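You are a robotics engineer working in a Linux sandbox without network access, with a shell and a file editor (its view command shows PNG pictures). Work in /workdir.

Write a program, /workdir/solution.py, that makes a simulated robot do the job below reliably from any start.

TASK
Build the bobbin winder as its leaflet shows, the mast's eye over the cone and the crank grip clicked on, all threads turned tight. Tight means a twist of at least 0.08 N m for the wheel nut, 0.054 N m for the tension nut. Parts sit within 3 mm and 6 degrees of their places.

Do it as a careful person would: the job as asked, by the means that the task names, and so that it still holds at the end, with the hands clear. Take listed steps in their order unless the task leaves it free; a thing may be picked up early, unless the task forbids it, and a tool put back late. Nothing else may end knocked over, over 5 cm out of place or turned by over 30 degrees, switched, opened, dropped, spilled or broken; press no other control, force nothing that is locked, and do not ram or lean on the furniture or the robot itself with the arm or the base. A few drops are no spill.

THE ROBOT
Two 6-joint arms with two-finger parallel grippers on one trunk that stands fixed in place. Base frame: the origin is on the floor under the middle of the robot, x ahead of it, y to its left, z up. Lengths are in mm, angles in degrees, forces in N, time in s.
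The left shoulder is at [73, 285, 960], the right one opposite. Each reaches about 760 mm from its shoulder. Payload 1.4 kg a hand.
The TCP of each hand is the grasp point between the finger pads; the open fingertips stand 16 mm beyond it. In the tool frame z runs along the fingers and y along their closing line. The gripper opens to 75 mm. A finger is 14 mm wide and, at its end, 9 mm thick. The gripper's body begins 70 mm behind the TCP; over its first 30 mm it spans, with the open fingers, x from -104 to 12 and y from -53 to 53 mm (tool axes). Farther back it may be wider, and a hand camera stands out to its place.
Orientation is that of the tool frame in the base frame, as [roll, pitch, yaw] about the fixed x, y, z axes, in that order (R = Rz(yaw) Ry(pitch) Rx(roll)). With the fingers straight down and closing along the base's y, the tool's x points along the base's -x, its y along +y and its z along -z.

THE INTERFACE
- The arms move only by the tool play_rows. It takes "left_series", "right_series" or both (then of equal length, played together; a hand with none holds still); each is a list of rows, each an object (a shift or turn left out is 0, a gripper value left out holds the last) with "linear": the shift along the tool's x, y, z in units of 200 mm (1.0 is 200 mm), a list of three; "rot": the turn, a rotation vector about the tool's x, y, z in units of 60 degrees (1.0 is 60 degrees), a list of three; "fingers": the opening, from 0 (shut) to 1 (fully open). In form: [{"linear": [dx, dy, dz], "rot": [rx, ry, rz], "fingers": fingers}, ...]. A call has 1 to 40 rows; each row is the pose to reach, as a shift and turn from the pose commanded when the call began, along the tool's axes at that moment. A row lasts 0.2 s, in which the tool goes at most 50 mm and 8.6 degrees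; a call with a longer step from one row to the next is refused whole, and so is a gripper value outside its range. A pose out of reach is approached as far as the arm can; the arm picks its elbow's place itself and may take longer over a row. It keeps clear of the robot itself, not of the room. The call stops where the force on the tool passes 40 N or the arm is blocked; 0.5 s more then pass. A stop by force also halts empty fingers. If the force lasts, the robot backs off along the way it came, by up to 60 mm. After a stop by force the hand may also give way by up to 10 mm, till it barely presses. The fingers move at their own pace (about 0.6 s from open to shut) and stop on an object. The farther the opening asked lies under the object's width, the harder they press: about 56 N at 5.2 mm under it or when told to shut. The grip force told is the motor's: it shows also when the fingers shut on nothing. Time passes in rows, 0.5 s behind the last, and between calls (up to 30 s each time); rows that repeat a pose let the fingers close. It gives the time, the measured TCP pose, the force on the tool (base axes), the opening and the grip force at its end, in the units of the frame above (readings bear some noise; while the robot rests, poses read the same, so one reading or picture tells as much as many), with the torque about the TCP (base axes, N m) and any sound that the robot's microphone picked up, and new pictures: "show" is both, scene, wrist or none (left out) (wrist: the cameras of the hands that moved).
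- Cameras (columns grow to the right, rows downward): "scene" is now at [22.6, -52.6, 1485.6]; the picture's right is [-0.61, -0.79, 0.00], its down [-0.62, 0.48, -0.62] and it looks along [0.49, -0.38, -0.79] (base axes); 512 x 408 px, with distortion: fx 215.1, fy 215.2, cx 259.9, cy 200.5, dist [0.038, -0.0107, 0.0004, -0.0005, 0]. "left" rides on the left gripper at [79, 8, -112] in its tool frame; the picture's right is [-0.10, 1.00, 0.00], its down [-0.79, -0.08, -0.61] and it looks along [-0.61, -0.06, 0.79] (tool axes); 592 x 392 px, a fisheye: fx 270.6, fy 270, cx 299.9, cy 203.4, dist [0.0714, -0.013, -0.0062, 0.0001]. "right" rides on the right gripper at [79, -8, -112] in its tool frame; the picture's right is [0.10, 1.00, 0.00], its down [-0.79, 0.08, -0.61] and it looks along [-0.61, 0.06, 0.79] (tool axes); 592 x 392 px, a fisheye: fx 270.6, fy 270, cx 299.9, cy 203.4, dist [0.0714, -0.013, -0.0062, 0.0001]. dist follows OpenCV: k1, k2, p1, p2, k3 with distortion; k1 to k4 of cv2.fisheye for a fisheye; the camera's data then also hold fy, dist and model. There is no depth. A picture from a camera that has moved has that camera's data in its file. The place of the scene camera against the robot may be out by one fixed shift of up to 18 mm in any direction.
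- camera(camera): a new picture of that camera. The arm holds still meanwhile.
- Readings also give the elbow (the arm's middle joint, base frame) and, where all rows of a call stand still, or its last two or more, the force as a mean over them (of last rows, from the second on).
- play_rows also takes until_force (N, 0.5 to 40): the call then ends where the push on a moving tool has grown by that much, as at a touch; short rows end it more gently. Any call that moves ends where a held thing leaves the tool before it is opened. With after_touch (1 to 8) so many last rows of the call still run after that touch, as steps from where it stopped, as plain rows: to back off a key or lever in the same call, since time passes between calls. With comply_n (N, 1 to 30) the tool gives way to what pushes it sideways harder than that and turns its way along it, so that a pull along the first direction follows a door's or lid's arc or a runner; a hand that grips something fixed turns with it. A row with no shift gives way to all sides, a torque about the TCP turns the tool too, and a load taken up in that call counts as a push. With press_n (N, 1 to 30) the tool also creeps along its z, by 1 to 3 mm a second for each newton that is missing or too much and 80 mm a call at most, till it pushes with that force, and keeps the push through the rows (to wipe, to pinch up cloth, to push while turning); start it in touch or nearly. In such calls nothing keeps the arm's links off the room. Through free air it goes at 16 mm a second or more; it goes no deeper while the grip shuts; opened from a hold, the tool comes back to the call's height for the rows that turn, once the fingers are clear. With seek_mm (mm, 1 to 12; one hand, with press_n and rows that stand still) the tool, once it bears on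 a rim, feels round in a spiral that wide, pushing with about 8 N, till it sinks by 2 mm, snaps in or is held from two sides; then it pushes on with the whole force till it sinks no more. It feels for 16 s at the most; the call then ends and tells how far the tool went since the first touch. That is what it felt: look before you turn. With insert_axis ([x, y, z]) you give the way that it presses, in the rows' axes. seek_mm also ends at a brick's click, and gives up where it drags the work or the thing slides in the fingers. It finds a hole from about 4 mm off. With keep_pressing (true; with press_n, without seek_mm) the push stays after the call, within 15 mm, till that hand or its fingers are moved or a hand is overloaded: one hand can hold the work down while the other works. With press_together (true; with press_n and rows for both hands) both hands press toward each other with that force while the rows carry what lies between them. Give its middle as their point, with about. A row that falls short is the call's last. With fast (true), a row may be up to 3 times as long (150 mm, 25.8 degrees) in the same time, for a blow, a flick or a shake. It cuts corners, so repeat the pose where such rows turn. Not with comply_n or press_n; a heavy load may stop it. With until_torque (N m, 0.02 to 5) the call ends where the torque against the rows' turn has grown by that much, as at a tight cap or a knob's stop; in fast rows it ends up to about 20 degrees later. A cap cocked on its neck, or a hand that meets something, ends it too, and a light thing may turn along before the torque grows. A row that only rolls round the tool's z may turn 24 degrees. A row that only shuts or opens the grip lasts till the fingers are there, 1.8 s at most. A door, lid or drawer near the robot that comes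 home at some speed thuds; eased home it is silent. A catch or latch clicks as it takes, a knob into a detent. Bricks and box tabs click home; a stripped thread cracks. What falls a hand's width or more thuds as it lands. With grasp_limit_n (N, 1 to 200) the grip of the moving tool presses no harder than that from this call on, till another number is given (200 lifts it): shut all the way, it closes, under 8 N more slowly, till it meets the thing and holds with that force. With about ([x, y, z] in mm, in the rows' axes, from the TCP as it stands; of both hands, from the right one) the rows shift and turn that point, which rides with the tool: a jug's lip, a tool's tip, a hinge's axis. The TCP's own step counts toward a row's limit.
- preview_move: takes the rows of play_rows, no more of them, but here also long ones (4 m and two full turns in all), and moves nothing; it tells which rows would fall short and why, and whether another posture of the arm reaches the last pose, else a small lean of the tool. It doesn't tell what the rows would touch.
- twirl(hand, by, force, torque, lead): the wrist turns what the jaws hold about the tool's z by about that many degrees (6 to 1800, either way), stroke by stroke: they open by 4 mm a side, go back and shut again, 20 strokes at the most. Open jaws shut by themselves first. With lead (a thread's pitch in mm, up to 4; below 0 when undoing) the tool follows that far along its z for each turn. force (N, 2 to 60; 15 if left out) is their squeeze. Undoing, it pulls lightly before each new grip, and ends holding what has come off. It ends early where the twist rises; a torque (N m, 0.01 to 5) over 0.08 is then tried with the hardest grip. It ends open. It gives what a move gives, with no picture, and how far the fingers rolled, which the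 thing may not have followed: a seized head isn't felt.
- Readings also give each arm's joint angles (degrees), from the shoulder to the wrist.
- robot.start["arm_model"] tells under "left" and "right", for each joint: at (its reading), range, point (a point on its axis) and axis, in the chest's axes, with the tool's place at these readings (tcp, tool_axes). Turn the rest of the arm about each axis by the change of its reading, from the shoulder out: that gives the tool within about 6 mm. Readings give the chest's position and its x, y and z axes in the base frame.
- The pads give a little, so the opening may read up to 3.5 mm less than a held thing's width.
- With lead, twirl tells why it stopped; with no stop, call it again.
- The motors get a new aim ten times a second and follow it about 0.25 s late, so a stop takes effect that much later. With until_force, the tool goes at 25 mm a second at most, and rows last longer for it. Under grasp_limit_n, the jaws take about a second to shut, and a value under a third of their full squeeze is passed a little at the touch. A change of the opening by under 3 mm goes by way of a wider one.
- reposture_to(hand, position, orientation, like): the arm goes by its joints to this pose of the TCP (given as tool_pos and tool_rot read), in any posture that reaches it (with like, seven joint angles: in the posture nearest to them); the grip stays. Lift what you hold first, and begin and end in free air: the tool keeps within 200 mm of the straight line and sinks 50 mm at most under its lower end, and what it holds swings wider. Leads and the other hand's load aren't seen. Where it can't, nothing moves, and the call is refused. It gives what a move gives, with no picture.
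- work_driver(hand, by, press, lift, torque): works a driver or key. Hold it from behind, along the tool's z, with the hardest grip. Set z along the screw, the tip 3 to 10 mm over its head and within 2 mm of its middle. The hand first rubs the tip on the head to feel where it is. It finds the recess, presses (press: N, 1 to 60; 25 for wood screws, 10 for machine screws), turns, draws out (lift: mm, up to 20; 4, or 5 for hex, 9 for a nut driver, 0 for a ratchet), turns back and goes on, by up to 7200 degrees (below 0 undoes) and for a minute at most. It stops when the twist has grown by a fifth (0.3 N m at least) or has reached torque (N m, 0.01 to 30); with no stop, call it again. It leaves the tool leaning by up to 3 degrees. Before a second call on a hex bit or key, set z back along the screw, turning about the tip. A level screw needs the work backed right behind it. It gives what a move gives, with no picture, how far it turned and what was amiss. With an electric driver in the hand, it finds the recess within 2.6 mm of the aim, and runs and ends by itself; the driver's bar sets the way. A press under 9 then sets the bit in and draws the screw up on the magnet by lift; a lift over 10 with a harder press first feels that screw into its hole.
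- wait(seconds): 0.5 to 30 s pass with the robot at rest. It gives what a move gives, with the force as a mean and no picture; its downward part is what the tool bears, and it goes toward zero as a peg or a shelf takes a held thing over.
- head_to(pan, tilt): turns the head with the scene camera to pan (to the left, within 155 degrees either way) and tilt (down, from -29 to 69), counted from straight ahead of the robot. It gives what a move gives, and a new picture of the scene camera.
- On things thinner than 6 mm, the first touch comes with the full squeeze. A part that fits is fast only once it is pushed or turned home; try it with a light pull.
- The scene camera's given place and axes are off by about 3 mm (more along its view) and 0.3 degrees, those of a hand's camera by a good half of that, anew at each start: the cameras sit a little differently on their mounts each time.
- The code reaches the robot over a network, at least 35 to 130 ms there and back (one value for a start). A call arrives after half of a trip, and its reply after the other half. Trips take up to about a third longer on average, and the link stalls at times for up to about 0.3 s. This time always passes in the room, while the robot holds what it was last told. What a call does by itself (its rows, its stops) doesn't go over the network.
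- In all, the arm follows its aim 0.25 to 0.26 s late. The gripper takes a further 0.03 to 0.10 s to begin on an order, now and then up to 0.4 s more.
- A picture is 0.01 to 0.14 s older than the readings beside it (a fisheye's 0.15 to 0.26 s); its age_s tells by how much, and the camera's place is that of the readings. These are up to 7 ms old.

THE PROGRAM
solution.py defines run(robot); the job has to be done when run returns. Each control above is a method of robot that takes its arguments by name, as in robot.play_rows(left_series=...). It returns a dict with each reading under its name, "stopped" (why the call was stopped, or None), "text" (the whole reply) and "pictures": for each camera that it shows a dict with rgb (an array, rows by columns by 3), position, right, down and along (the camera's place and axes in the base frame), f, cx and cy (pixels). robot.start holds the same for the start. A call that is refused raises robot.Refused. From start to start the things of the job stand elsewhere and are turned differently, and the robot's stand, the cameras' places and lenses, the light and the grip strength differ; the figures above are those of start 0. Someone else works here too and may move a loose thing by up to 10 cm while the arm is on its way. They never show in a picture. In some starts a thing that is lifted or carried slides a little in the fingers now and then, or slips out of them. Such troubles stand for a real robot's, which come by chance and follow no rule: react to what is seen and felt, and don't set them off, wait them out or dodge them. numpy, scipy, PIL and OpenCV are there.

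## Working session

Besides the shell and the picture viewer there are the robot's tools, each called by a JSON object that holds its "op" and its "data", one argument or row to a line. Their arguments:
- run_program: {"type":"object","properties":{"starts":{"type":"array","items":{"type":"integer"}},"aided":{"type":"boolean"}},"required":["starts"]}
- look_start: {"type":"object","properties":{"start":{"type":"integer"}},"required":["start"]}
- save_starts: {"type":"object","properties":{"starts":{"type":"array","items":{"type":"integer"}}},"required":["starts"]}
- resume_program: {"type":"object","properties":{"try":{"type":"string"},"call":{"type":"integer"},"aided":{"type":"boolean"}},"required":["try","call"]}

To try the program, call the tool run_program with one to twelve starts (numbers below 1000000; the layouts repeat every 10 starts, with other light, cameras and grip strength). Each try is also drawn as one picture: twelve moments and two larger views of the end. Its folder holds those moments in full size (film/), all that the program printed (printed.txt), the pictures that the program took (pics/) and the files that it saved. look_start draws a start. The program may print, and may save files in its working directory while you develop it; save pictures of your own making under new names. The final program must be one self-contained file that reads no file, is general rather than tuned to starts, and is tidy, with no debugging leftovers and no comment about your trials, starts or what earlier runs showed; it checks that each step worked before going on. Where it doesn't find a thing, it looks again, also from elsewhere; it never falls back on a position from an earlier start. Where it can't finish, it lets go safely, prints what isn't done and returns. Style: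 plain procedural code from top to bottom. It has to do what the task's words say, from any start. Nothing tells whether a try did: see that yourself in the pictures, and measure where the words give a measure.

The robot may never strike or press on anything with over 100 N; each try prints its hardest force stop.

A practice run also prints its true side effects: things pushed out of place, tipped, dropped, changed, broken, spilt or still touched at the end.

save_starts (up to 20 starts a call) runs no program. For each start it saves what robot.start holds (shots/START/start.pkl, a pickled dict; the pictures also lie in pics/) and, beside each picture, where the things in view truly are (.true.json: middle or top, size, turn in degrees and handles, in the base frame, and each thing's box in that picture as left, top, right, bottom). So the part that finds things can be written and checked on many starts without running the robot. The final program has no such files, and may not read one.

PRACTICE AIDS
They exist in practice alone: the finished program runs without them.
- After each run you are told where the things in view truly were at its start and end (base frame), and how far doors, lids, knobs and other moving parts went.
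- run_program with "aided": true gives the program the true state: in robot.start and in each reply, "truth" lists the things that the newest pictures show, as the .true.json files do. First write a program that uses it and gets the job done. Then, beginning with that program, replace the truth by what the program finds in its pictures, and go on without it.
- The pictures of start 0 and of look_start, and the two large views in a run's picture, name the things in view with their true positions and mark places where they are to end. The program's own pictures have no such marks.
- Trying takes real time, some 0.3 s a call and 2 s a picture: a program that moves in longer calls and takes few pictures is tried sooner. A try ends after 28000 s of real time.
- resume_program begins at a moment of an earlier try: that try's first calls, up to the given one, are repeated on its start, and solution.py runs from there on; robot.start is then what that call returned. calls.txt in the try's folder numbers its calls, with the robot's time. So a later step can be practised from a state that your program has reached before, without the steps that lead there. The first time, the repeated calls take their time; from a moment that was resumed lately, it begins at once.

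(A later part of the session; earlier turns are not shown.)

```bash
cd /workdir; cat src/e_room.py
```

```text
# ------------------------------------------------------------------ the room

LEAFLET_WIDTH, LEAFLET_LEAN = 416.0, 20.0
LEAFLET = [solid([(0.1, 0), (0.1, 312)], at=turn("y", LEAFLET_LEAN) @ shift(1.5, 0, 0), half=(1.5, LEAFLET_WIDTH / 2))]
TRUNK = [(box((-250, -400, 800), (165, 400, 855)), 8.0)] + [
    (solid([(55, -110), (55, 40)], at=shift(*shoulder(hand))), 8.0) for hand in HANDS]


def flat_map(view, frame, xs, ys):
    """The picture laid on a grid in the frame's xy plane, as log colours; NaN where it shows nothing."""
    x, y = np.meshgrid(xs, ys, indexing="ij")
    uv = pixels(view, apply(frame, np.stack([x, y, 0 * x], -1)))
    return np.where(shown(view, uv)[..., None], np.log(sample(view.rgb, uv).astype(np.float32) + 10), np.nan)


def band(grey, rows, columns):
    """For each cell, the mean over a rectangle that is given relative to it."""
    mean = cv2.blur(grey, (columns[1] - columns[0], rows[1] - rows[0]))
    return np.roll(mean, (-(rows[0] + rows[1]) // 2, -(columns[0] + columns[1]) // 2), (0, 1))


def best_place(view, centre, yaws, reach, rate, z=0.0):
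    """The level pose round centre that rate likes best; rate gets a grey map with cells of 4 mm."""
    grid, best = np.arange(-reach - 300, reach + 300, 4.0), (-np.inf, None)
    for yaw in yaws:
        frame = shift(centre[0], centre[1], TABLE) @ turn("z", yaw)
        grey = flat_map(view, frame @ shift(0, 0, z), grid, grid).mean(2)
        scores = rate(np.nan_to_num(grey, nan=np.nanmedian(grey)).astype(np.float32))[75:-75, 75:-75]
        i, j = np.unravel_index(np.argmax(scores), scores.shape)
        if scores[i, j] > best[0]:
            best = scores[i, j], frame @ shift(grid[i + 75], grid[j + 75], 0)
    return best


def rate_base(grey):
    """A dark, even plate of 260 x 100 mm with something lighter on all sides."""
    inside = np.maximum.reduce([band(grey, (a, a + 15), (-10, 10)) for a in (-30, -15, 0, 15)])
    sides = [band(grey, (a, a + 28), c) for a in (-28, 0) for c in ((-19, -15), (15, 19))]
    sides += [band(grey, r, (-10, 10)) for r in ((-39, -35), (35, 39))]
    steps = np.minimum(np.array(sides) - inside, 0.5)
    return steps.mean(0) + steps.min(0)


def rate_leaflet(grey):
    """The light foot of the leaflet, with the darker table before it."""
    steps = [band(grey, (0, 3), (c, c + 26)) - band(grey, (-3, 0), (c, c + 26)) for c in range(-52, 52, 26)]
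    return np.minimum(steps, 0.7).mean(0)


def centre_leaflet(view, leaflet):
    """Shifts the leaflet along its foot to where its two sides show."""
    ys, half = np.arange(-340, 340, 2.0), int(LEAFLET_WIDTH / 4)
    grey = flat_map(view, leaflet @ turn("y", LEAFLET_LEAN - 90), np.arange(10, 150, 4.0), ys).mean(2)
    rise = np.clip(np.nan_to_num(grey[:, 4:] - grey[:, :-4]), -0.5, 0.5).sum(0)
    return leaflet @ shift(0, ys[half + 2:][np.argmax(rise[:-2 * half] - rise[2 * half:])], 0)


def find_tape(view):
    """The bench's frame: on the rightmost yellow tape, with x along it and away from the robot."""
    ys, found = np.arange(-700, 500, 3.0), []
    for yaw in np.arange(-85, 85, 1.0):
        r, g, b = np.moveaxis(flat_map(view, turn("z", yaw) @ shift(0, 0, TABLE), np.arange(200, 900, 8.0), ys), 2, 0)
        yellow = np.nan_to_num(g - b - abs(r - g))
        ridge = np.clip(yellow - np.maximum(np.roll(yellow, 5, 1), np.roll(yellow, -5, 1)), -0.02, 0.25).mean(0)
        found += [(score, yaw, y) for score, y in zip(np.convolve(ridge, [0.25, 0.5, 0.25], "same"), ys) if score > 0.02]
    score, yaw, y = max(found, default=(0, 0, 0))
    score, yaw, y = max([f for f in found if f[0] > 0.6 * score and f[2] < y - 300] or [(score, yaw, y)])
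    return score, turn("z", yaw) @ shift(0, y, TABLE)


def find_bench(view):
    """The poses of the bench (level with the leaflet's foot), the leaflet and the base, or None."""
    tape_score, bench = find_tape(view)
    yaw = heading(bench[:3, 0])
    leaflet_score, leaflet = max((best_place(view, apply(bench, (x, -250, 0)), yaw + np.arange(-7, 8), 100, rate_leaflet)
                                  for x in (550, 700, 850)), key=lambda found: found[0])
    leaflet = centre_leaflet(view, leaflet)
    bench = bench @ shift((inv(bench) @ leaflet)[0, 3], 0, 0)
    _, base = best_place(view, apply(bench, (-170, -220, 0)), range(0, 180, 5), 140, rate_base, 15)
    base_score, base = best_place(view, base[:3, 3], heading(base[:3, 0]) + np.arange(-4, 5), 16, rate_base, 15)
    return (bench, leaflet, base) if tape_score > 0.04 and leaflet_score > 0.3 and base_score > 0.25 else None


def find_wall(views, bench):
    """How far right of the tape the table meets the side wall."""
    ys, steps = np.arange(-650, -550, 2.0), 0
    for view in views:
        grey = flat_map(view, bench, np.arange(-380, 120, 5.0), ys).mean(2)
        steps = steps + np.clip(np.nan_to_num(np.roll(grey, 3, 1) - np.roll(grey, -3, 1)), -0.3, 0.3).sum(0)
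    return -ys[4:-4][np.argmax(np.convolve(steps, np.ones(5), "same")[4:-4])]


def set_room(bench, leaflet, wall, doubt):
    """Notes the fixed obstacles, each with a padding for the doubt about its place."""
    job.bench, job.leaflet, job.wall = bench, leaflet, wall
    other_leaflet = [solid([(0.1, 0), (0.1, 312)], at=turn("y", LEAFLET_LEAN) @ shift(1.5, 380, 0), half=(1.5, 300))]
    job.room = [(box((-400, -1200, 700), (1500, 1200, TABLE)), 0.0), *TRUNK,
                (placed([box((-1500, -wall - 200, -100), (900, -wall, 900))], bench)[0], doubt),
                (placed(LEAFLET, leaflet)[0], doubt), (placed(other_leaflet, bench)[0], 22.0)]


def sight_gaps(eyes, target, slabs):
    """How narrowly the line from each eye to the target passes the obstacles."""
    share = np.linspace(0.1, 0.88, 20)[:, None]
    return clearance(eyes[..., None, :] + share * (target - eyes[..., None, :]), np.zeros(20), slabs, 15.0).min(-1)


def viewpoints(hand, target, distances):
    """Free tool poses from which the hand's camera shows the target above the fingers."""
    distance, tilt, yaw = (a.ravel() for a in np.meshgrid(distances, range(-30, 50, 10), range(-60, 61, 15)))
    middle = apply(job.arms[hand].mount, unit(np.array([0, -0.38, 1])) * distance[:, None])
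    tools = shift(*target) @ pointing(heading(target - shoulder(hand)) + yaw, tilt) @ pose(place=-middle)
    tools = tools[gaps_at(hand, tools, 75, obstacles(hand, parked=True), load_of(hand)).min(-1) > 25]
    return tools[sight_gaps((tools @ mount(hand))[:, :3, 3], target, slabs_of(TRUNK)) > 0] if len(tools) else tools


def rate_views(hand, target, distance, before=(), skip=()):
    """Viewpoints and their costs: best from this distance, steeply, and not as in the pictures before."""
    tools = viewpoints(hand, target, distance * np.array([1, 1.2, 1.5, 1.9]))
    if not len(tools):
        return tools, np.zeros(0)
    eyes = (tools @ mount(hand))[:, :3, 3]
    away = unit(eyes - target)
    cost = norm(eyes - target, axis=1) / distance + 1.2 * (1 - away[:, 2]) + (joints_for(hand, tools)[:, 5] / 130) ** 2
    cost += np.maximum(10 - sight_gaps(eyes, target, obstacles(skip=skip, room=False)), 0) / 8
    for view in before:
        cost += np.maximum(0.7 - norm(away - unit(view.T[:3, 3] - target), axis=1), 0) * 2
    return tools, cost


def look_at(target, distance, hands=HANDS, before=(), skip=()):
    """A picture of the target from the hand that sees it best."""
    options = [(c + 0.15 * is_parked(hand), hand, T) for hand in hands for T, c in zip(*rate_views(hand, target, distance, before, skip))]
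    if not options:
        raise Trouble("no hand can look at that place")
    _, hand, T = min(options, key=lambda option: option[0])
    travel(hand, T, None if job.arms[hand].holds else 75)
    return look(hand)


def scan_bench():
    """Pictures that cover the bench between the leaflet, the wall and the other kit."""
    targets = [apply(job.bench, (x, y, 10)) for y, xs in zip(np.linspace(30, 110 - job.wall, 3), [(-130, -320), (-320, -130), (-70, -300)])
               for x in xs]
    return [look_at(target, 270) for target in targets]


def others(thing, near, reach=260):
    """The solids of the other things round a place."""
    return [s for t in job.things if t is not thing and t.T is not None and norm(where(t)[:2, 3] - near[:2]) < reach
            for s in placed(t.shape, where(t))]


def sight_base(view, search=0.0, keep=True):
    """Fits the base in a picture, widening the search as needed, and keeps a good fit for the calibration."""
    base, cover = job.base, others(job.base, job.base.T[:3, 3])
    found = fit(view, base.shape, base.T, (0.6, 0.6, 0.6, 3, 3, 2), 0, cover)
    if search > 0 or found.score < 0.55:
        wide = [turn("z", a) @ shift(0, 0, z) for a in (-6, -3, 0, 3, 6) for z in (-12, 0, 12)]
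        again = fit(view, base.shape, base.T, (3, 3, 4, 30, 30, 12), search or 8, cover, wide if search else wide[7:8])
        found = again if again.score > found.score + 0.02 else found
    found.good = found.score > 0.5 and found.count > 70
    if found.good and keep:
        remember(found, base)
    return found


def where(thing):
    for hand, arm in job.arms.items():
        if arm.holds is thing:
            return tool(hand) @ thing.in_hand
    return thing.T


def calibrate_arm(hand):
    """Looks at the base from several sides; gives the pictures."""
    spots, views, been = viewpoints(hand, job.base.T[:3, 3], (230, 300, 380, 470)), [], []
    if not len(spots):
        return views
    distance = norm(spots[:, :3, 3] - job.base.T[:3, 3], axis=1)
    joints = joints_for(hand, spots)
    been.append(np.argmin(abs(distance - 220) + 3 * abs(joints[:, 5]) + abs(lean(spots) - 170)))
    for _ in range(5):
        been.append(np.argmax(norm(joints[:, None] - joints[been], axis=2).min(1) - 0.15 * distance))
    for spot in spots[been[:1] + sorted(been[1:], key=lambda i: joints[i, 5])]:
        travel(hand, spot, 75)
        view = look(hand)
        fingers = fit_fingers(view)
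        if fingers.score > 0.45:
            remember(fingers)
        known = sum(s.hand == hand and s.site is job.base for s in job.sightings)
        if not any(s.site for s in job.sightings):
            job.base.T = max((job.base.T @ turn("z", a) for a in (0, 180)),
                             key=lambda T: fit(view, job.base.shape, T, (3, 3, 4, 30, 30, 10), 45).score)
        sight_base(view, 45 if known < 2 else 20)
        calibrate()
        views.append(view)
    return views


def new_thing(kind, T=None):
    thing = Record(kind=kind, shape=SHAPES[kind], T=T, doubt=None, seat=None)
    job.things.append(thing)
    return thing


def wake(robot):
    """Takes over the robot's start readings and draws both arms back."""
    vars(job).clear()
    vars(job).update(robot=robot, things=[], sightings=[], heard=[], room=TRUNK, unknown=[], arms={
        hand: Record(q=None, aim=None, play=0.0, fault=USUAL_FAULT, holds=None) for hand in HANDS})
    note_readings(robot.start)
    for hand, arm in job.arms.items():
        arm.mount = inv(arm.aim) @ camera_pose(robot.start["pictures"][hand])
    for hand in HANDS:
        take_over(hand, robot.start)
    for hand in HANDS:
        slide(hand, parking(hand), 25)


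def survey_room():
    """Finds the bench and the base with the head camera, then calibrates both arms on the base."""
    first = job.robot.start["head pan, tilt"][0]
    for pan, tilt in ((first, 55), (first - 20, 50), (first + 20, 50), (0, 45)):
        scene = view_of(call("head_to", pan=pan, tilt=tilt)["pictures"]["scene"])
        found = find_bench(scene)
        if found:
            break
    else:
        raise Trouble("the bench and the winder's base were not found")
    bench, leaflet, base = found
    wall = find_wall([scene], bench)
    set_room(bench, leaflet, wall, 25.0)
    job.base, views = new_thing("base", base), []
    job.unknown = [(placed([box((-430, -wall, 0), (0, 150, 80))], bench)[0], 0.0)]
    for hand in sorted(HANDS, key=lambda h: norm(shoulder(h) - base[:3, 3])):
        views += calibrate_arm(hand)[:1]
    for view in scan_bench():
        sight_base(view, 20)
        views.append(view)
    calibrate()
    for view in views:
        view.T = eye_of(view)
    offset = shift(*(job.base.T - base)[:3, 3])
    set_room(offset @ bench, offset @ leaflet, find_wall(views, offset @ bench), 7.0)
    return views
```

```bash
cd /workdir; cat src/f_find.py
```

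```text
# ------------------------------------------------------------------ finding the parts

def on_bench(points, margin=0.0):
    """Which points lie over the part of the bench where the winder's parts can be."""
    x, y = np.moveaxis(apply(inv(job.bench), points)[..., :2], -1, 0)
    return (x > -430 + margin) & (x < 200) & (y > margin - job.wall) & (y < 160 - margin) & (
        apply(inv(job.leaflet), points)[..., 0] < 200 * (y < (inv(job.bench) @ job.leaflet)[1, 3] - LEAFLET_WIDTH / 2) - margin)


def tints(view):
    """For each pixel, how much lighter, redder and yellower than the table it is."""
    if not hasattr(view, "tints"):
        r, g, b = np.moveaxis(np.log(view.rgb.astype(np.float32) + 10), 2, 0)
        image = np.dstack([(r + g + b) / 3, r - g, g - b])
        uv = np.stack(np.meshgrid(np.arange(4, image.shape[1], 8.0), np.arange(4, image.shape[0], 8.0)), -1)
        table = shown(view, uv) & on_bench(at_height(view, uv, TABLE), 15).reshape(uv.shape[:2])
        cells = sample(image, uv)
        usual = np.median(cells[table if table.sum() > 20 else shown(view, uv)], 0)
        plain = (table & np.all(abs(cells - usual) < (0.35, 0.06, 0.06), -1)).astype(np.float32)
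        light = cv2.GaussianBlur(plain * (cells[..., 0] - usual[0]), (0, 0), 4) / (cv2.GaussianBlur(plain, (0, 0), 4) + 0.02)
        view.tints = image - usual
        view.tints[..., 0] -= cv2.resize(light, image.shape[1::-1])
    return view.tints


def silhouette(view, shape, T, cover):
    """Pixels that a shape at T covers, and the solids in cover leave open."""
    corners = pixels(view, np.vstack([apply(s.T, np.array([(x, y, z) for x in (-1, 1) for y in (-1, 1) for z in s.z[[0, -1]]])
                                            * np.r_[s.half + s.r.max(), 1]) for s in placed(shape, T)]))
    low, high = corners.min(0), corners.max(0)
    step = max(np.sqrt(np.prod(high - low) / 500), 0.7)
    uv = np.stack(np.meshgrid(np.arange(low[0], high[0], step), np.arange(low[1], high[1], step)), -1).reshape(-1, 2)
    uv = uv[shown(view, uv)] if len(uv) else uv
    if len(uv) < 10:
        return uv[:0]
    eye, along = view.T[:3, 3], rays(view, uv)
    covered = np.any([hides(s, eye + 1000 * along, eye) for s in placed(shape, T)], 0)
    for s in cover:
        covered &= ~hides(s, eye + (norm(T[:3, 3] - eye) - 12) * along, eye)
    return uv[covered]


def likeness(tint, kind):
    """How well pixels match the colour of this kind of thing, from 0 to 1."""
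    light, red, yellow = LOOKS[kind]
    hue = np.exp(-0.5 * ((tint[..., 1] - red) ** 2 + (tint[..., 2] - yellow) ** 2) / (0.05 + 0.22 * np.hypot(red, yellow)) ** 2)
    return hue * np.clip(tint[..., 0] / light, 0, 1) if light else hue


def sharpness(view, points):
    """How well a picture shows these points; zero where it doesn't."""
    eye = view.T[:3, 3]
    over_trunk = eye[0] + (points[..., 0] - eye[0]) * (eye[2] - 855) / (eye[2] - points[..., 2]) < 172
    return shown(view, pixels(view, points)) * ~(over_trunk & (eye[2] > 855)) * (200 / norm(points - eye, axis=-1)) ** 3


def best_views(views, point, count):
    rated = sorted(((sharpness(view, point + [(0, 0, 0), (12, 0, 0), (-12, 0, 0), (0, 12, 0), (0, -12, 0)]).min(), i)
                    for i, view in enumerate(views)), reverse=True)
    return [views[i] for rate, i in rated[:count] if rate > 0.15 * rated[0][0]]


def blur_of(view, thing):
    """The doubt about the camera's own pose, as it bears on a thing in the picture."""
    return np.diag(np.repeat([0.3, 0.5 + norm(thing.T[:3, 3] - view.T[:3, 3]) / 200], 3) ** 2)


def fit_thing(view, thing, search=0.0):
    cover = others(thing, thing.T[:3, 3])
    found = fit(view, thing.shape, thing.T, thing.doubt + blur_of(view, thing), search, cover)
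    covered = silhouette(view, thing.shape, found.T, cover)
    found.colour = likeness(sample(tints(view), covered), thing.kind).mean() if len(covered) else 0.0
    found.good = found.score > 0.42 and found.colour > 0.15
    return found


def sight(view, thing, search=0.0):
    """Fits a thing in a picture; a good fit corrects its pose and narrows the doubt about it."""
    found, blur = fit_thing(view, thing, search), blur_of(view, thing)
    if found.good:
        weight = found.info - found.info @ np.linalg.solve(found.info + inv(blur), found.info)
        thing.T = thing.T @ motion(thing.doubt @ np.linalg.solve(thing.doubt + blur, step_of(inv(thing.T) @ found.T)))
        thing.doubt = inv(inv(thing.doubt) + weight)
    return found


def suppose(thing, T, across, tipping=0.3, high=0.3):
    """Takes a thing to be at T, give or take so many mm across, degrees of tipping and mm in height."""
    round_ = lean(T) < 20 and thing.kind not in ("board", "block", "wheel", "mast")
    frame = np.kron(np.eye(2), T[:3, :3])
    thing.T, thing.doubt = T, frame.T @ np.diag(np.square([tipping, tipping, 0.3 if round_ else 3, across, across, high])) @ frame


def middle_of(thing):
    return apply(thing.T, (-12, -8, 90) if thing.kind == "mast" else (0, 0, thing.shape[0].z[-1] / 2))


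CELL = 2.0
BENCH_GRID = np.stack(np.meshgrid(np.arange(-450, 200, CELL), np.arange(-640, 180, CELL), [0], indexing="ij"), -1)[:, :, 0]


def bench_map(views, kind, height):
    """Points of the bench at this height, and how much all pictures together show this kind's colour there."""
    points = apply(job.bench, BENCH_GRID + height * UP)
    total, weights = np.zeros(points.shape[:2]), np.full(points.shape[:2], 0.01)
    for view in views:
        if height not in view.maps:
            view.maps[height] = pixels(view, points).astype(np.float32), sharpness(view, points).astype(np.float16)
        uv, weight = view.maps[height]
        total += weight * cv2.remap(likeness(tints(view), kind).astype(np.float32), uv, None, cv2.INTER_LINEAR)
        weights += weight
    return points, (total / weights).astype(np.float32)


def patches(views, kind, height, half, radius, count, taken):
    """Level poses, best first, of patches of this kind's colour that have the form of a rounded slab."""
    points, like = bench_map(views, kind, height)
    side = np.arange(-int((max(half) + radius + 14) / CELL), int((max(half) + radius + 14) / CELL) + 1) * CELL
    cells, yaws, scores = np.stack(np.meshgrid(side, side, indexing="ij"), -1), np.arange(0, 180, min(180, 330 / (max(half) + 1e-9))), []
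    for yaw in yaws:
        out = norm(np.maximum(abs(cells @ turn("z", yaw)[:2, :2]) - half, 0), axis=-1) - radius
        inside, around = out < 0, (out > 4) & (out < 12)
        scores.append(cv2.filter2D(like, -1, (inside / inside.sum() - 1.3 * around / around.sum()).astype(np.float32)))
    best, found = np.max(scores, 0) * on_bench(points) * np.exp(-(np.maximum(BENCH_GRID[..., 1] - 20, 0) / 70) ** 2), []
    for thing in taken:
        s = placed(thing.shape, thing.T)[0]
        best[norm(np.maximum(abs(apply(inv(s.T), points))[..., :2] - s.half, 0), axis=-1) < s.r.max() + 3] = 0
    while len(found) < count and best.max() > 0.04:
        i, j = np.unravel_index(np.argmax(best), best.shape)
        yaw = heading(job.bench[:3, 0]) + yaws[np.argmax([score[i, j] for score in scores])]
        found.append((best[i, j], shift(*points[i, j, :2], TABLE) @ turn("z", yaw)))
        best[norm(points - points[i, j], axis=-1) < radius + max(half) + 10] = 0
    return found


def judge(views, thing, search):
    """A guess: how well the thing, as it is supposed to be, explains its best pictures, and its fitted pose."""
    fits = [sight(view, thing, search) for view in best_views(views, middle_of(thing), 3)]
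    return Record(rating=sum(found.score + 0.25 * found.colour for found in fits) / (len(fits) + 0.1), T=thing.T, doubt=thing.doubt)


def upright(thing):
    return thing.T is not None and lean(thing.T) < 20


def first(kind):
    return next((thing for thing in job.things if thing.kind == kind and thing.T is not None), None)


def turn_to_crank(views, wheel):
    """Turns the wheel's pose to where the light top of its crank pin shows."""
    poses, light = wheel.T @ turn("z", np.arange(0, 360, 1.5)), 0
    tops = apply(poses, [(*CRANK, CRANK_TOP)])[:, 0]
    for view in best_views(views, wheel.T[:3, 3], 3):
        tint = cv2.GaussianBlur(tints(view), (0, 0), 1.2)
        top, foot = (sample(tint, pixels(view, tops - down * UP)) for down in (0, 13))
        free = ~np.any([np.zeros(len(tops), bool)] + [hides(s, tops, view.T[:3, 3], 3) for s in others(wheel, tops[0]) + placed(wheel.shape[:1], wheel.T)], 0)
        rim = sample(tint, pixels(view, np.roll(tops, 7, 0))) + sample(tint, pixels(view, np.roll(tops, -7, 0)))
        light = light + free * shown(view, pixels(view, tops)) * (top[:, 0] - rim[:, 0] / 2 - 0.3 * abs(top[:, 1]) + 0.15 * rim[:, 1])
    wheel.T = poses[np.argmax(light)]


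def guess_upright(views, thing):
    """Guesses about a thing that stands on the table or on one of the board's stands."""
    body, board = thing.shape[0], first("board")
    taken = [t for t in job.things if t is not thing and upright(t) and (t is not board or LOOKS[thing.kind] == WOOD)]
    found, guesses = patches(views, thing.kind, 6 * round(min(0.6 * body.z[-1], 24) / 6), body.half, body.r.max(), 9, taken), []
    places = [(strength, T) for strength, T in found if strength > 0.25 * found[0][0]]
    if board and thing.kind in ("washer", "disc"):
        places += [(0.8, T) for T in board.T @ shift(np.array([-60, 0, 60]), 0, STAND)
                   if all(norm((T - t.T)[:2, 3]) > 15 for t in taken)]
    for strength, T in places:
        suppose(thing, T, 7)
        if thing.kind == "wheel":
            judge(views, thing, 16)
            turn_to_crank(views, thing)
            suppose(thing, thing.T, 4)
        guesses.append(judge(views, thing, 6 + 0.3 * max(body.r.max(), body.z[-1] / 2, body.half.min())))
        guesses[-1].rating += 0.25 * strength
    return guesses


def guess_rod(views, rod):
    """Guesses about the rod in either end of its block."""
    guesses, block = [], first("block")
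    for x in (-25, 25) if block else ():
        suppose(rod, block.T @ shift(x, 0, 6), 1.5, 1.5)
        guesses.append(judge(views, rod, 3))
    return guesses


def ridge(views, starts, ends, radius):
    """How clearly the pictures show a thin bar between each start and end."""
    total = 0
    for view in views:
        points = starts[..., None, :] + np.linspace(0.1, 0.9, 14)[:, None] * (ends - starts)[..., None, :]
        across = unit(np.cross((ends - starts)[..., None, :], points - view.T[:3, 3]))
        uv = pixels(view, points)
        step = pixels(view, points + across) - uv
        reach = radius + 2 / norm(step, axis=-1, keepdims=True)
        middle, left, right = (sample(tints(view), uv + side * reach * step) for side in (0, 1, -1))
        contrast = np.minimum(norm(middle - left, axis=-1), norm(middle - right, axis=-1)) - 2 * abs(middle[..., 1:]).max(-1) * 0.2
        total = total + (np.clip(contrast, 0, 0.3) * shown(view, uv)).mean(-1)
    return total / max(len(views), 1) / 0.3


def guess_mast(views, mast):
    """Guesses about the lying mast: first its black foot, then its stem, then its arm."""
    guesses, taken = [], [t for t in job.things if t is not mast and upright(t) and t.kind not in ("block", "rod")]
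    for strength, foot in patches(views, "tyre", 6, np.array([16.0, 0.0]), 4.5, 5, taken):
        yaw, rise, side = (a.ravel() for a in np.meshgrid(np.r_[-13:14, 167:194], np.arange(-2, 13, 2.0), (-2, 0, 2)))
        poses = foot @ turn("z", yaw) @ shift(0, side, 5) @ turn("y", 90 - rise) @ shift(0, 0, -MAST_FOOT / 2)
        near = best_views(views, foot[:3, 3], 4)
        stems = ridge(near, apply(poses, [(0, 0, MAST_FOOT)])[:, 0], apply(poses, [(0, 0, MAST_TOP)])[:, 0], 2) - rise / 300
        if stems.max() > 0.15:
            roll, along = (a.ravel() for a in np.meshgrid(np.arange(0, 360, 4.0), np.arange(-9, 10, 1.5)))
            poses = poses[np.argmax(stems)] @ shift(0, 0, along) @ turn("z", roll)
            bend, eye = np.moveaxis(apply(poses, [(0, 0, MAST_TOP), (*MAST_EYE, MAST_TOP)]), 1, 0)
            arms = ridge(best_views(views, bend.mean(0), 4), bend, eye, 2) * (eye[:, 2] > TABLE + 1) - (eye[:, 2] - TABLE) / 500
            suppose(mast, poses[np.argmax(arms)], 4, 3.5, 1.5)
            guesses.append(judge(views, mast, 0))
            guesses[-1].rating += 0.2 * (strength + stems.max() + arms.max())
    return guesses


def guesses_about(views, thing):
    guesses = {"mast": guess_mast, "rod": guess_rod}.get(thing.kind, guess_upright)(views, thing)
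    thing.T = None
    return sorted(guesses, key=lambda guess: -guess.rating)


def find(views, thing):
    """Finds a thing in these pictures; where they leave a doubt, it adds closer ones of the likeliest places."""
    checked = []
    for _ in range(6):
        guesses = guesses_about(views, thing)
        if not guesses:
            return False
        best = guesses[0]
        rival = max([g.rating for g in guesses if norm((g.T - best.T)[:3, 3]) > 15 and thing.kind != "disc"], default=0)
        unchecked = [g for g in guesses if all(norm((g.T - T)[:3, 3]) > 25 for T in checked)]
        if best.rating > max(0.8, rival + 0.2) or best.rating > 0.7 and not any(g is best for g in unchecked):
            thing.T, thing.doubt = best.T, best.doubt
            return True
        if not unchecked:
            return False
        thing.T = unchecked[0].T
        checked.append(thing.T)
        views.append(look_at(middle_of(thing), 200, before=best_views(views, middle_of(thing), 1), skip=[thing]))
    thing.T = None
    return False


def find_parts(views):
    """Finds the plainest things first, since they tell where the others can't be."""
    for kind in ("wheel", "cone", "board", "block", "rod", "washer", "disc", "disc", "seat", "crank grip", "bobbin",
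                 "tension nut", "tyre", "wheel nut", "mast", "spindle", "spring"):
        find(views, new_thing(kind))
```

```bash
cd /workdir; cat src/g_plan.py
```

```text
# ------------------------------------------------------------------ choosing a grasp

# For each kind: its width where it is held, and how far over its foot the fingers' lowest corner may be.
GRIPS = {"washer": (22, [-2]), "wheel": (26, [13]), "wheel nut": (22, [2]), "crank grip": (17, [17]),
         "spindle": (18, [12]), "tyre": (27, [2]), "bobbin": (20, [1]), "disc": (26, [-2]), "spring": (11, [4]),
         "tension nut": (18, [2]), "rod": (6, [35, 50, 65]), "seat": (20, [10]), "cone": (29, [45, 62]),
         "mast": (4, [48, 70, 95, 120])}
MAST_ARM_HOLDS = [SHAPES["mast"][2].T @ shift(0, 0, along) for along in (10, 25, 40)]
TILTS, SPINS = np.r_[-150:-20:10, -20:60:5, 60:151:10], np.arange(0, 360, 10.0)
PAD = 9.0           # from the TCP to the middle of the fingertips
MARGIN = 14.0       # by which the fingers open wider than a part
LIFT = 40.0
HOPELESS = 200.0    # a cost at which a move isn't tried


def grasps_of(part, T):
    """Tool poses in the frame of a part at T, by hold and tilt, and by spin."""
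    holds = [shift(0, 0, low) for low in GRIPS[part.kind][1]] + (MAST_ARM_HOLDS if part.kind == "mast" else [])
    holds = np.array([hold @ turn("z", heading((T @ hold)[2])) for hold in holds])
    height = 7 * (abs(np.cos(np.radians(TILTS))) + abs(np.sin(np.radians(TILTS))))
    tilted = shift(0, 0, height) @ pointing(0, TILTS) @ shift(0, 0, -PAD)
    return (holds[:, None, None] @ turn("z", SPINS) @ tilted[:, None]).reshape(-1, len(SPINS), 4, 4)


def floor_under(points, below, part):
    """The height of the table, or of the highest flat top lower than below, under each point."""
    floor = np.full(points.shape[:-1], TABLE)
    for thing in job.things:
        for s in placed(thing.shape[:1], thing.T) if thing is not part and upright(thing) else ():
            if s.r[0] + s.half.min() > 20:
                top = s.T[2, 3] + s.z[1]
                over = norm(np.maximum(abs(apply(inv(s.T), points)[..., :2]) - s.half, 0), axis=-1) < s.r[0] + 2
                floor = np.where(over & (top < below), np.maximum(floor, top), floor)
    return floor


def over_floor(tools, part):
    """How far the tools must be raised to clear what the part lies on, and how far the fingertips then reach under their middle."""
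    half = GRIPS[part.kind][0] / 2
    tips = apply(tools, [(x, side * (half + y), 16) for y in (1, 6) for side in (1, -1) for x in (7, -7)]
                 + [(x, side * (half + 10), z) for side in (1, -1) for x, z in FINGER_STEPS])
    middle = apply(tools, [(0, 0, PAD)])[..., 2]
    floor = floor_under(tips, middle + 2, part)
    lift = np.maximum((floor - tips[..., 2]).max(-1), 0)
    higher = np.maximum(tips[..., :2, 2].min(-1), tips[..., 2:4, 2].min(-1))
    return lift, np.maximum(middle[..., 0], floor.max(-1) + 3) - lift - higher


def tools_for(part, T, grasps):
    return shift(0, 0, over_floor(T @ grasps, part)[0]) @ T @ grasps


def backed_off(tools):
    return shift(0, 0, 12) @ tools @ shift(0, 0, -40)


def crowding(middles, radii, slabs):
    """The cost of coming near the slabs; the first axis counts the poses along one way."""
    return 30 * np.sum(np.exp(-np.maximum(clearance(middles, radii, slabs, 15.0).min(0), -12) / 3) - np.exp(-5), -1)


def rate_tools(hand, tools, part, rise, slabs, own=()):
    """The cost of coming to each tool pose with open fingers, and of going up from it by rise."""
    ways = np.array([shift(0, 0, 4) @ tools, tools @ shift(0, 0, -18), backed_off(tools)]
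                    + [shift(0, 0, up) @ tools for up in np.linspace(0, rise, int(rise / 30) + 2)[1:]])
    q = joints_for(hand, ways)
    room, cost = room_in_joints(hand, q).min(0), np.full(tools.shape[:-2], np.inf)
    fine = (room > 0) & (tools[..., 2, 2] < 0.1)
    for some in np.array_split(np.flatnonzero(fine), fine.sum() // 400 + 1) if fine.any() else ():
        joints, count = q.reshape(len(ways), -1, 6)[:, some], 2 * len(FINGER_BALLS)
        middles, radii = arm_balls(hand, joints, hand_balls(GRIPS[part.kind][0] + MARGIN))
        cost.flat[some] = (crowding(middles[..., :count, :], radii[:count], slabs[1:]) + crowding(middles[:3], radii, own)
                           + crowding(middles[..., count:, :], radii[count:] + 3, slabs)
                           + np.maximum(8 - room.flat[some], 0) + np.sum((joints[0, :, 4:] / (45, 75)) ** 2, -1))
    return cost


def rate_sight(hand, tools, spots, part):
    """The cost of what stands between the hand's camera and these spots."""
    eyes = (tools @ mount(hand))[..., :3, 3]
    return 1.5 * np.maximum(8 - sight_gaps(eyes, spots[..., None, :], obstacles(skip=[part], room=False)), 0)


def rate_taking(hand, part, T, skip=()):
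    """The grasps with which a part at T can be taken, and their costs."""
    grasps = grasps_of(part, T)
    tools, bite = tools_for(part, T, grasps), over_floor(T @ grasps, part)[1]
    cost, fine = np.full(bite.shape, np.inf), bite > 0.3
    cost[fine] = 40 * np.exp(-bite[fine] / 1.2) + rate_tools(
        hand, tools[fine], part, LIFT, obstacles(hand, [part, *skip], parked=True), slabs_of([(s, 0) for s in placed(part.shape, T)]))
    fine = cost < HOPELESS
    if fine.any():
        cost[fine] += rate_sight(hand, tools[fine], apply(tools[fine], [(0, 0, PAD)])[:, 0], part)
    if len(part.shape) == 1:
        fine &= cost == cost.min(1, keepdims=True)
    order = np.argsort(cost[fine])[:200]
    return grasps[fine][order], cost[fine][order]


def rate_aiming(hand, grasps):
    """The cost of guiding a part's foot in these grasps: the camera must show it, and steeply."""
    eye = grasps @ mount(hand)
    slant = np.degrees(np.arccos(unit(eye[..., :3, 3])[..., 2]))
    sideways, down, _ = np.moveaxis(unit(inv(eye)[..., :3, 3]), -1, 0)
    return ((slant / 55) ** 8 + (norm(grasps[..., :3, 3], axis=-1) / 50) ** 2
            + 200 * np.maximum(np.maximum(down - 0.15, -0.55 - down), np.maximum(abs(sideways) - 0.4, 0)))


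def rate_putting(hand, part, grasps, goal):
    """The cost of bringing the part to each of the goal's poses (columns) in each grasp (rows)."""
    tools = goal.poses @ grasps[:, None]
    cost = rate_tools(hand, tools, part, goal.rise, obstacles(hand, [part], parked=True)) + goal.costs
    fine = cost < HOPELESS
    if goal.step and fine.any():
        up = shift(0, 0, goal.step.mouth - goal.step.rest + 4)
        cost[fine] += rate_sight(hand, up @ tools[fine], (up @ goal.poses[0])[:3, 3], part)
        cost += rate_aiming(hand, grasps)[:, None]
    return cost


def with_stroke(cost):
    """Adds to the cost of each spin that of turning on clockwise from it."""
    ahead = np.maximum.accumulate([np.roll(cost, k, -1) for k in range(1, 17)])
    return cost + 0.6 * np.minimum(ahead - np.minimum(cost, HOPELESS), 60).clip(0).mean(0)


def rate_carrying(part, T, goal):
    """For each of the goal's poses, the best plan to bring the part there from T."""
    plans = [Record(cost=np.inf, to=to) for to in goal.poses]
    for hand in HANDS:
        grasps, taking = rate_taking(hand, part, T)
        if len(grasps):
            putting = rate_putting(hand, part, grasps, goal)
            costs = taking[:, None] + (with_stroke(putting) if goal.step and goal.step.twist else putting)
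            for plan, column in zip(plans, costs.T):
                if column.min() < plan.cost:
                    vars(plan).update(cost=column.min(), hand=hand, grasp=grasps[np.argmin(column)])
    return sorted(plans, key=lambda plan: plan.cost)


def goal_of(step, part):
    """The poses in which a step may leave its part, with their costs and the height to come down from."""
    yaws, costs = SPINS, 0.0
    if step.kind == "wheel":
        yaws = np.arange(100.0, 261, 20)
        costs = (abs(wrap(heading(job.base.T[:3, 0]) + yaws - heading(-job.base.T[:3, 3]))) / 60) ** 2
    if step.kind == "mast":
        yaws = np.array([yaw for yaw in (0, 90, 180, 270) if part.seat is None or abs(wrap(yaw - heading(part.seat[:3, 0]))) > 45])
        costs = 30.0 * (yaws != 0)
    place = apply(first(step.host).T, (*step.at, step.rest))
    return Record(poses=pose(job.base.T[:3, :3], place) @ turn("z", yaws), costs=costs, rise=step.top - step.rest + 15, step=step)


def free_places(part, count):
    """A goal of some poses in which the part can rest on the table, away from everything else."""
    rests = np.eye(4)[None]
    if part.kind == "wheel":
        rests = turn("z", np.arange(0, 360, 45))
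    if part.kind == "mast":
        rests = (turn("z", np.arange(0, 360, 20))[:, None] @ shift(-90, 0, 5.6) @ turn("y", 91)
                 @ turn("z", np.array([94, -94]) - heading(MAST_EYE))).reshape(-1, 4, 4)
    x, y = np.meshgrid(np.arange(-400, -20, 20.0), np.arange(60 - job.wall, -10, 20.0))
    poses = (job.bench @ shift(x.ravel(), y.ravel(), 0)[:, None] @ rests).reshape(-1, 4, 4)
    poses[:, 2, 3] += TABLE - job.bench[2, 3]
    poses = np.random.default_rng(len(job.sightings)).permutation(poses)[:4000]
    balls = part_balls(part.shape)
    middles = apply(poses, balls[:, :3])
    gaps = clearance(middles, balls[:, 3], obstacles(skip=[part])[1:], 70.0).min(-1)
    reach = np.min([norm(middles.mean(1) - shoulder(hand), axis=-1) for hand in HANDS], 0)
    costs = 40 * np.exp(-gaps / 14) + 100 * (~on_bench(middles, 25).all(1) | (middles[..., 0].min(1) < 270) | (gaps < 12))
    chosen = np.argsort(np.round((costs + ((reach - 460) / 60) ** 2) / 5), kind="stable")[:count]
    return Record(poses=poses[chosen], costs=costs[chosen], rise=LIFT, step=None)


def plan_detour(part, goal):
    """The best plan to lay the part down elsewhere, with the cost of taking it on from there to the goal."""
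    plans = [plan for plan in rate_carrying(part, part.T, free_places(part, 60 if part.kind == "mast" else 12))[:14] if plan.cost < HOPELESS]
    for plan in plans:
        plan.onward = min(rate_carrying(part, plan.to, goal)[0].cost, HOPELESS) if goal else 0.0
    return min(plans, key=lambda plan: plan.cost + plan.onward, default=None)


def hindrance(part):
    """The loose thing that lies on the part or on the base, or badly hinders taking the part, or None."""
    def cost_without(skip):
        return min(np.min(rate_taking(hand, part, part.T, skip)[1], initial=HOPELESS) for hand in HANDS)

    balls, cost = part_balls(placed(part.shape, part.T)), cost_without([])
    over_base = np.vstack([part_balls(placed([bar((-110, y, 10), (120, y, 10), 6)], job.base.T)) for y in (-48, -24, 0, 24, 48)])
    balls = np.vstack([balls, over_base])
    for thing in sorted(job.things, key=lambda t: t.kind != "mast"):
        if thing is not part and thing.kind in GRIPS and thing.T is not None and thing.seat is None:
            slabs = slabs_of([(s, 0) for s in placed(thing.shape, thing.T)])
            on_top = clearance(balls[:, :3] + np.arange(4, 60, 5)[:, None, None] * UP, balls[:, 3], slabs).min() < 1
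            near = norm(middle_of(thing) - middle_of(part)) < 220
            if on_top and not upright(thing) or near and cost > 30 and cost_without([thing]) < cost - 25:
                return thing
    return None
```

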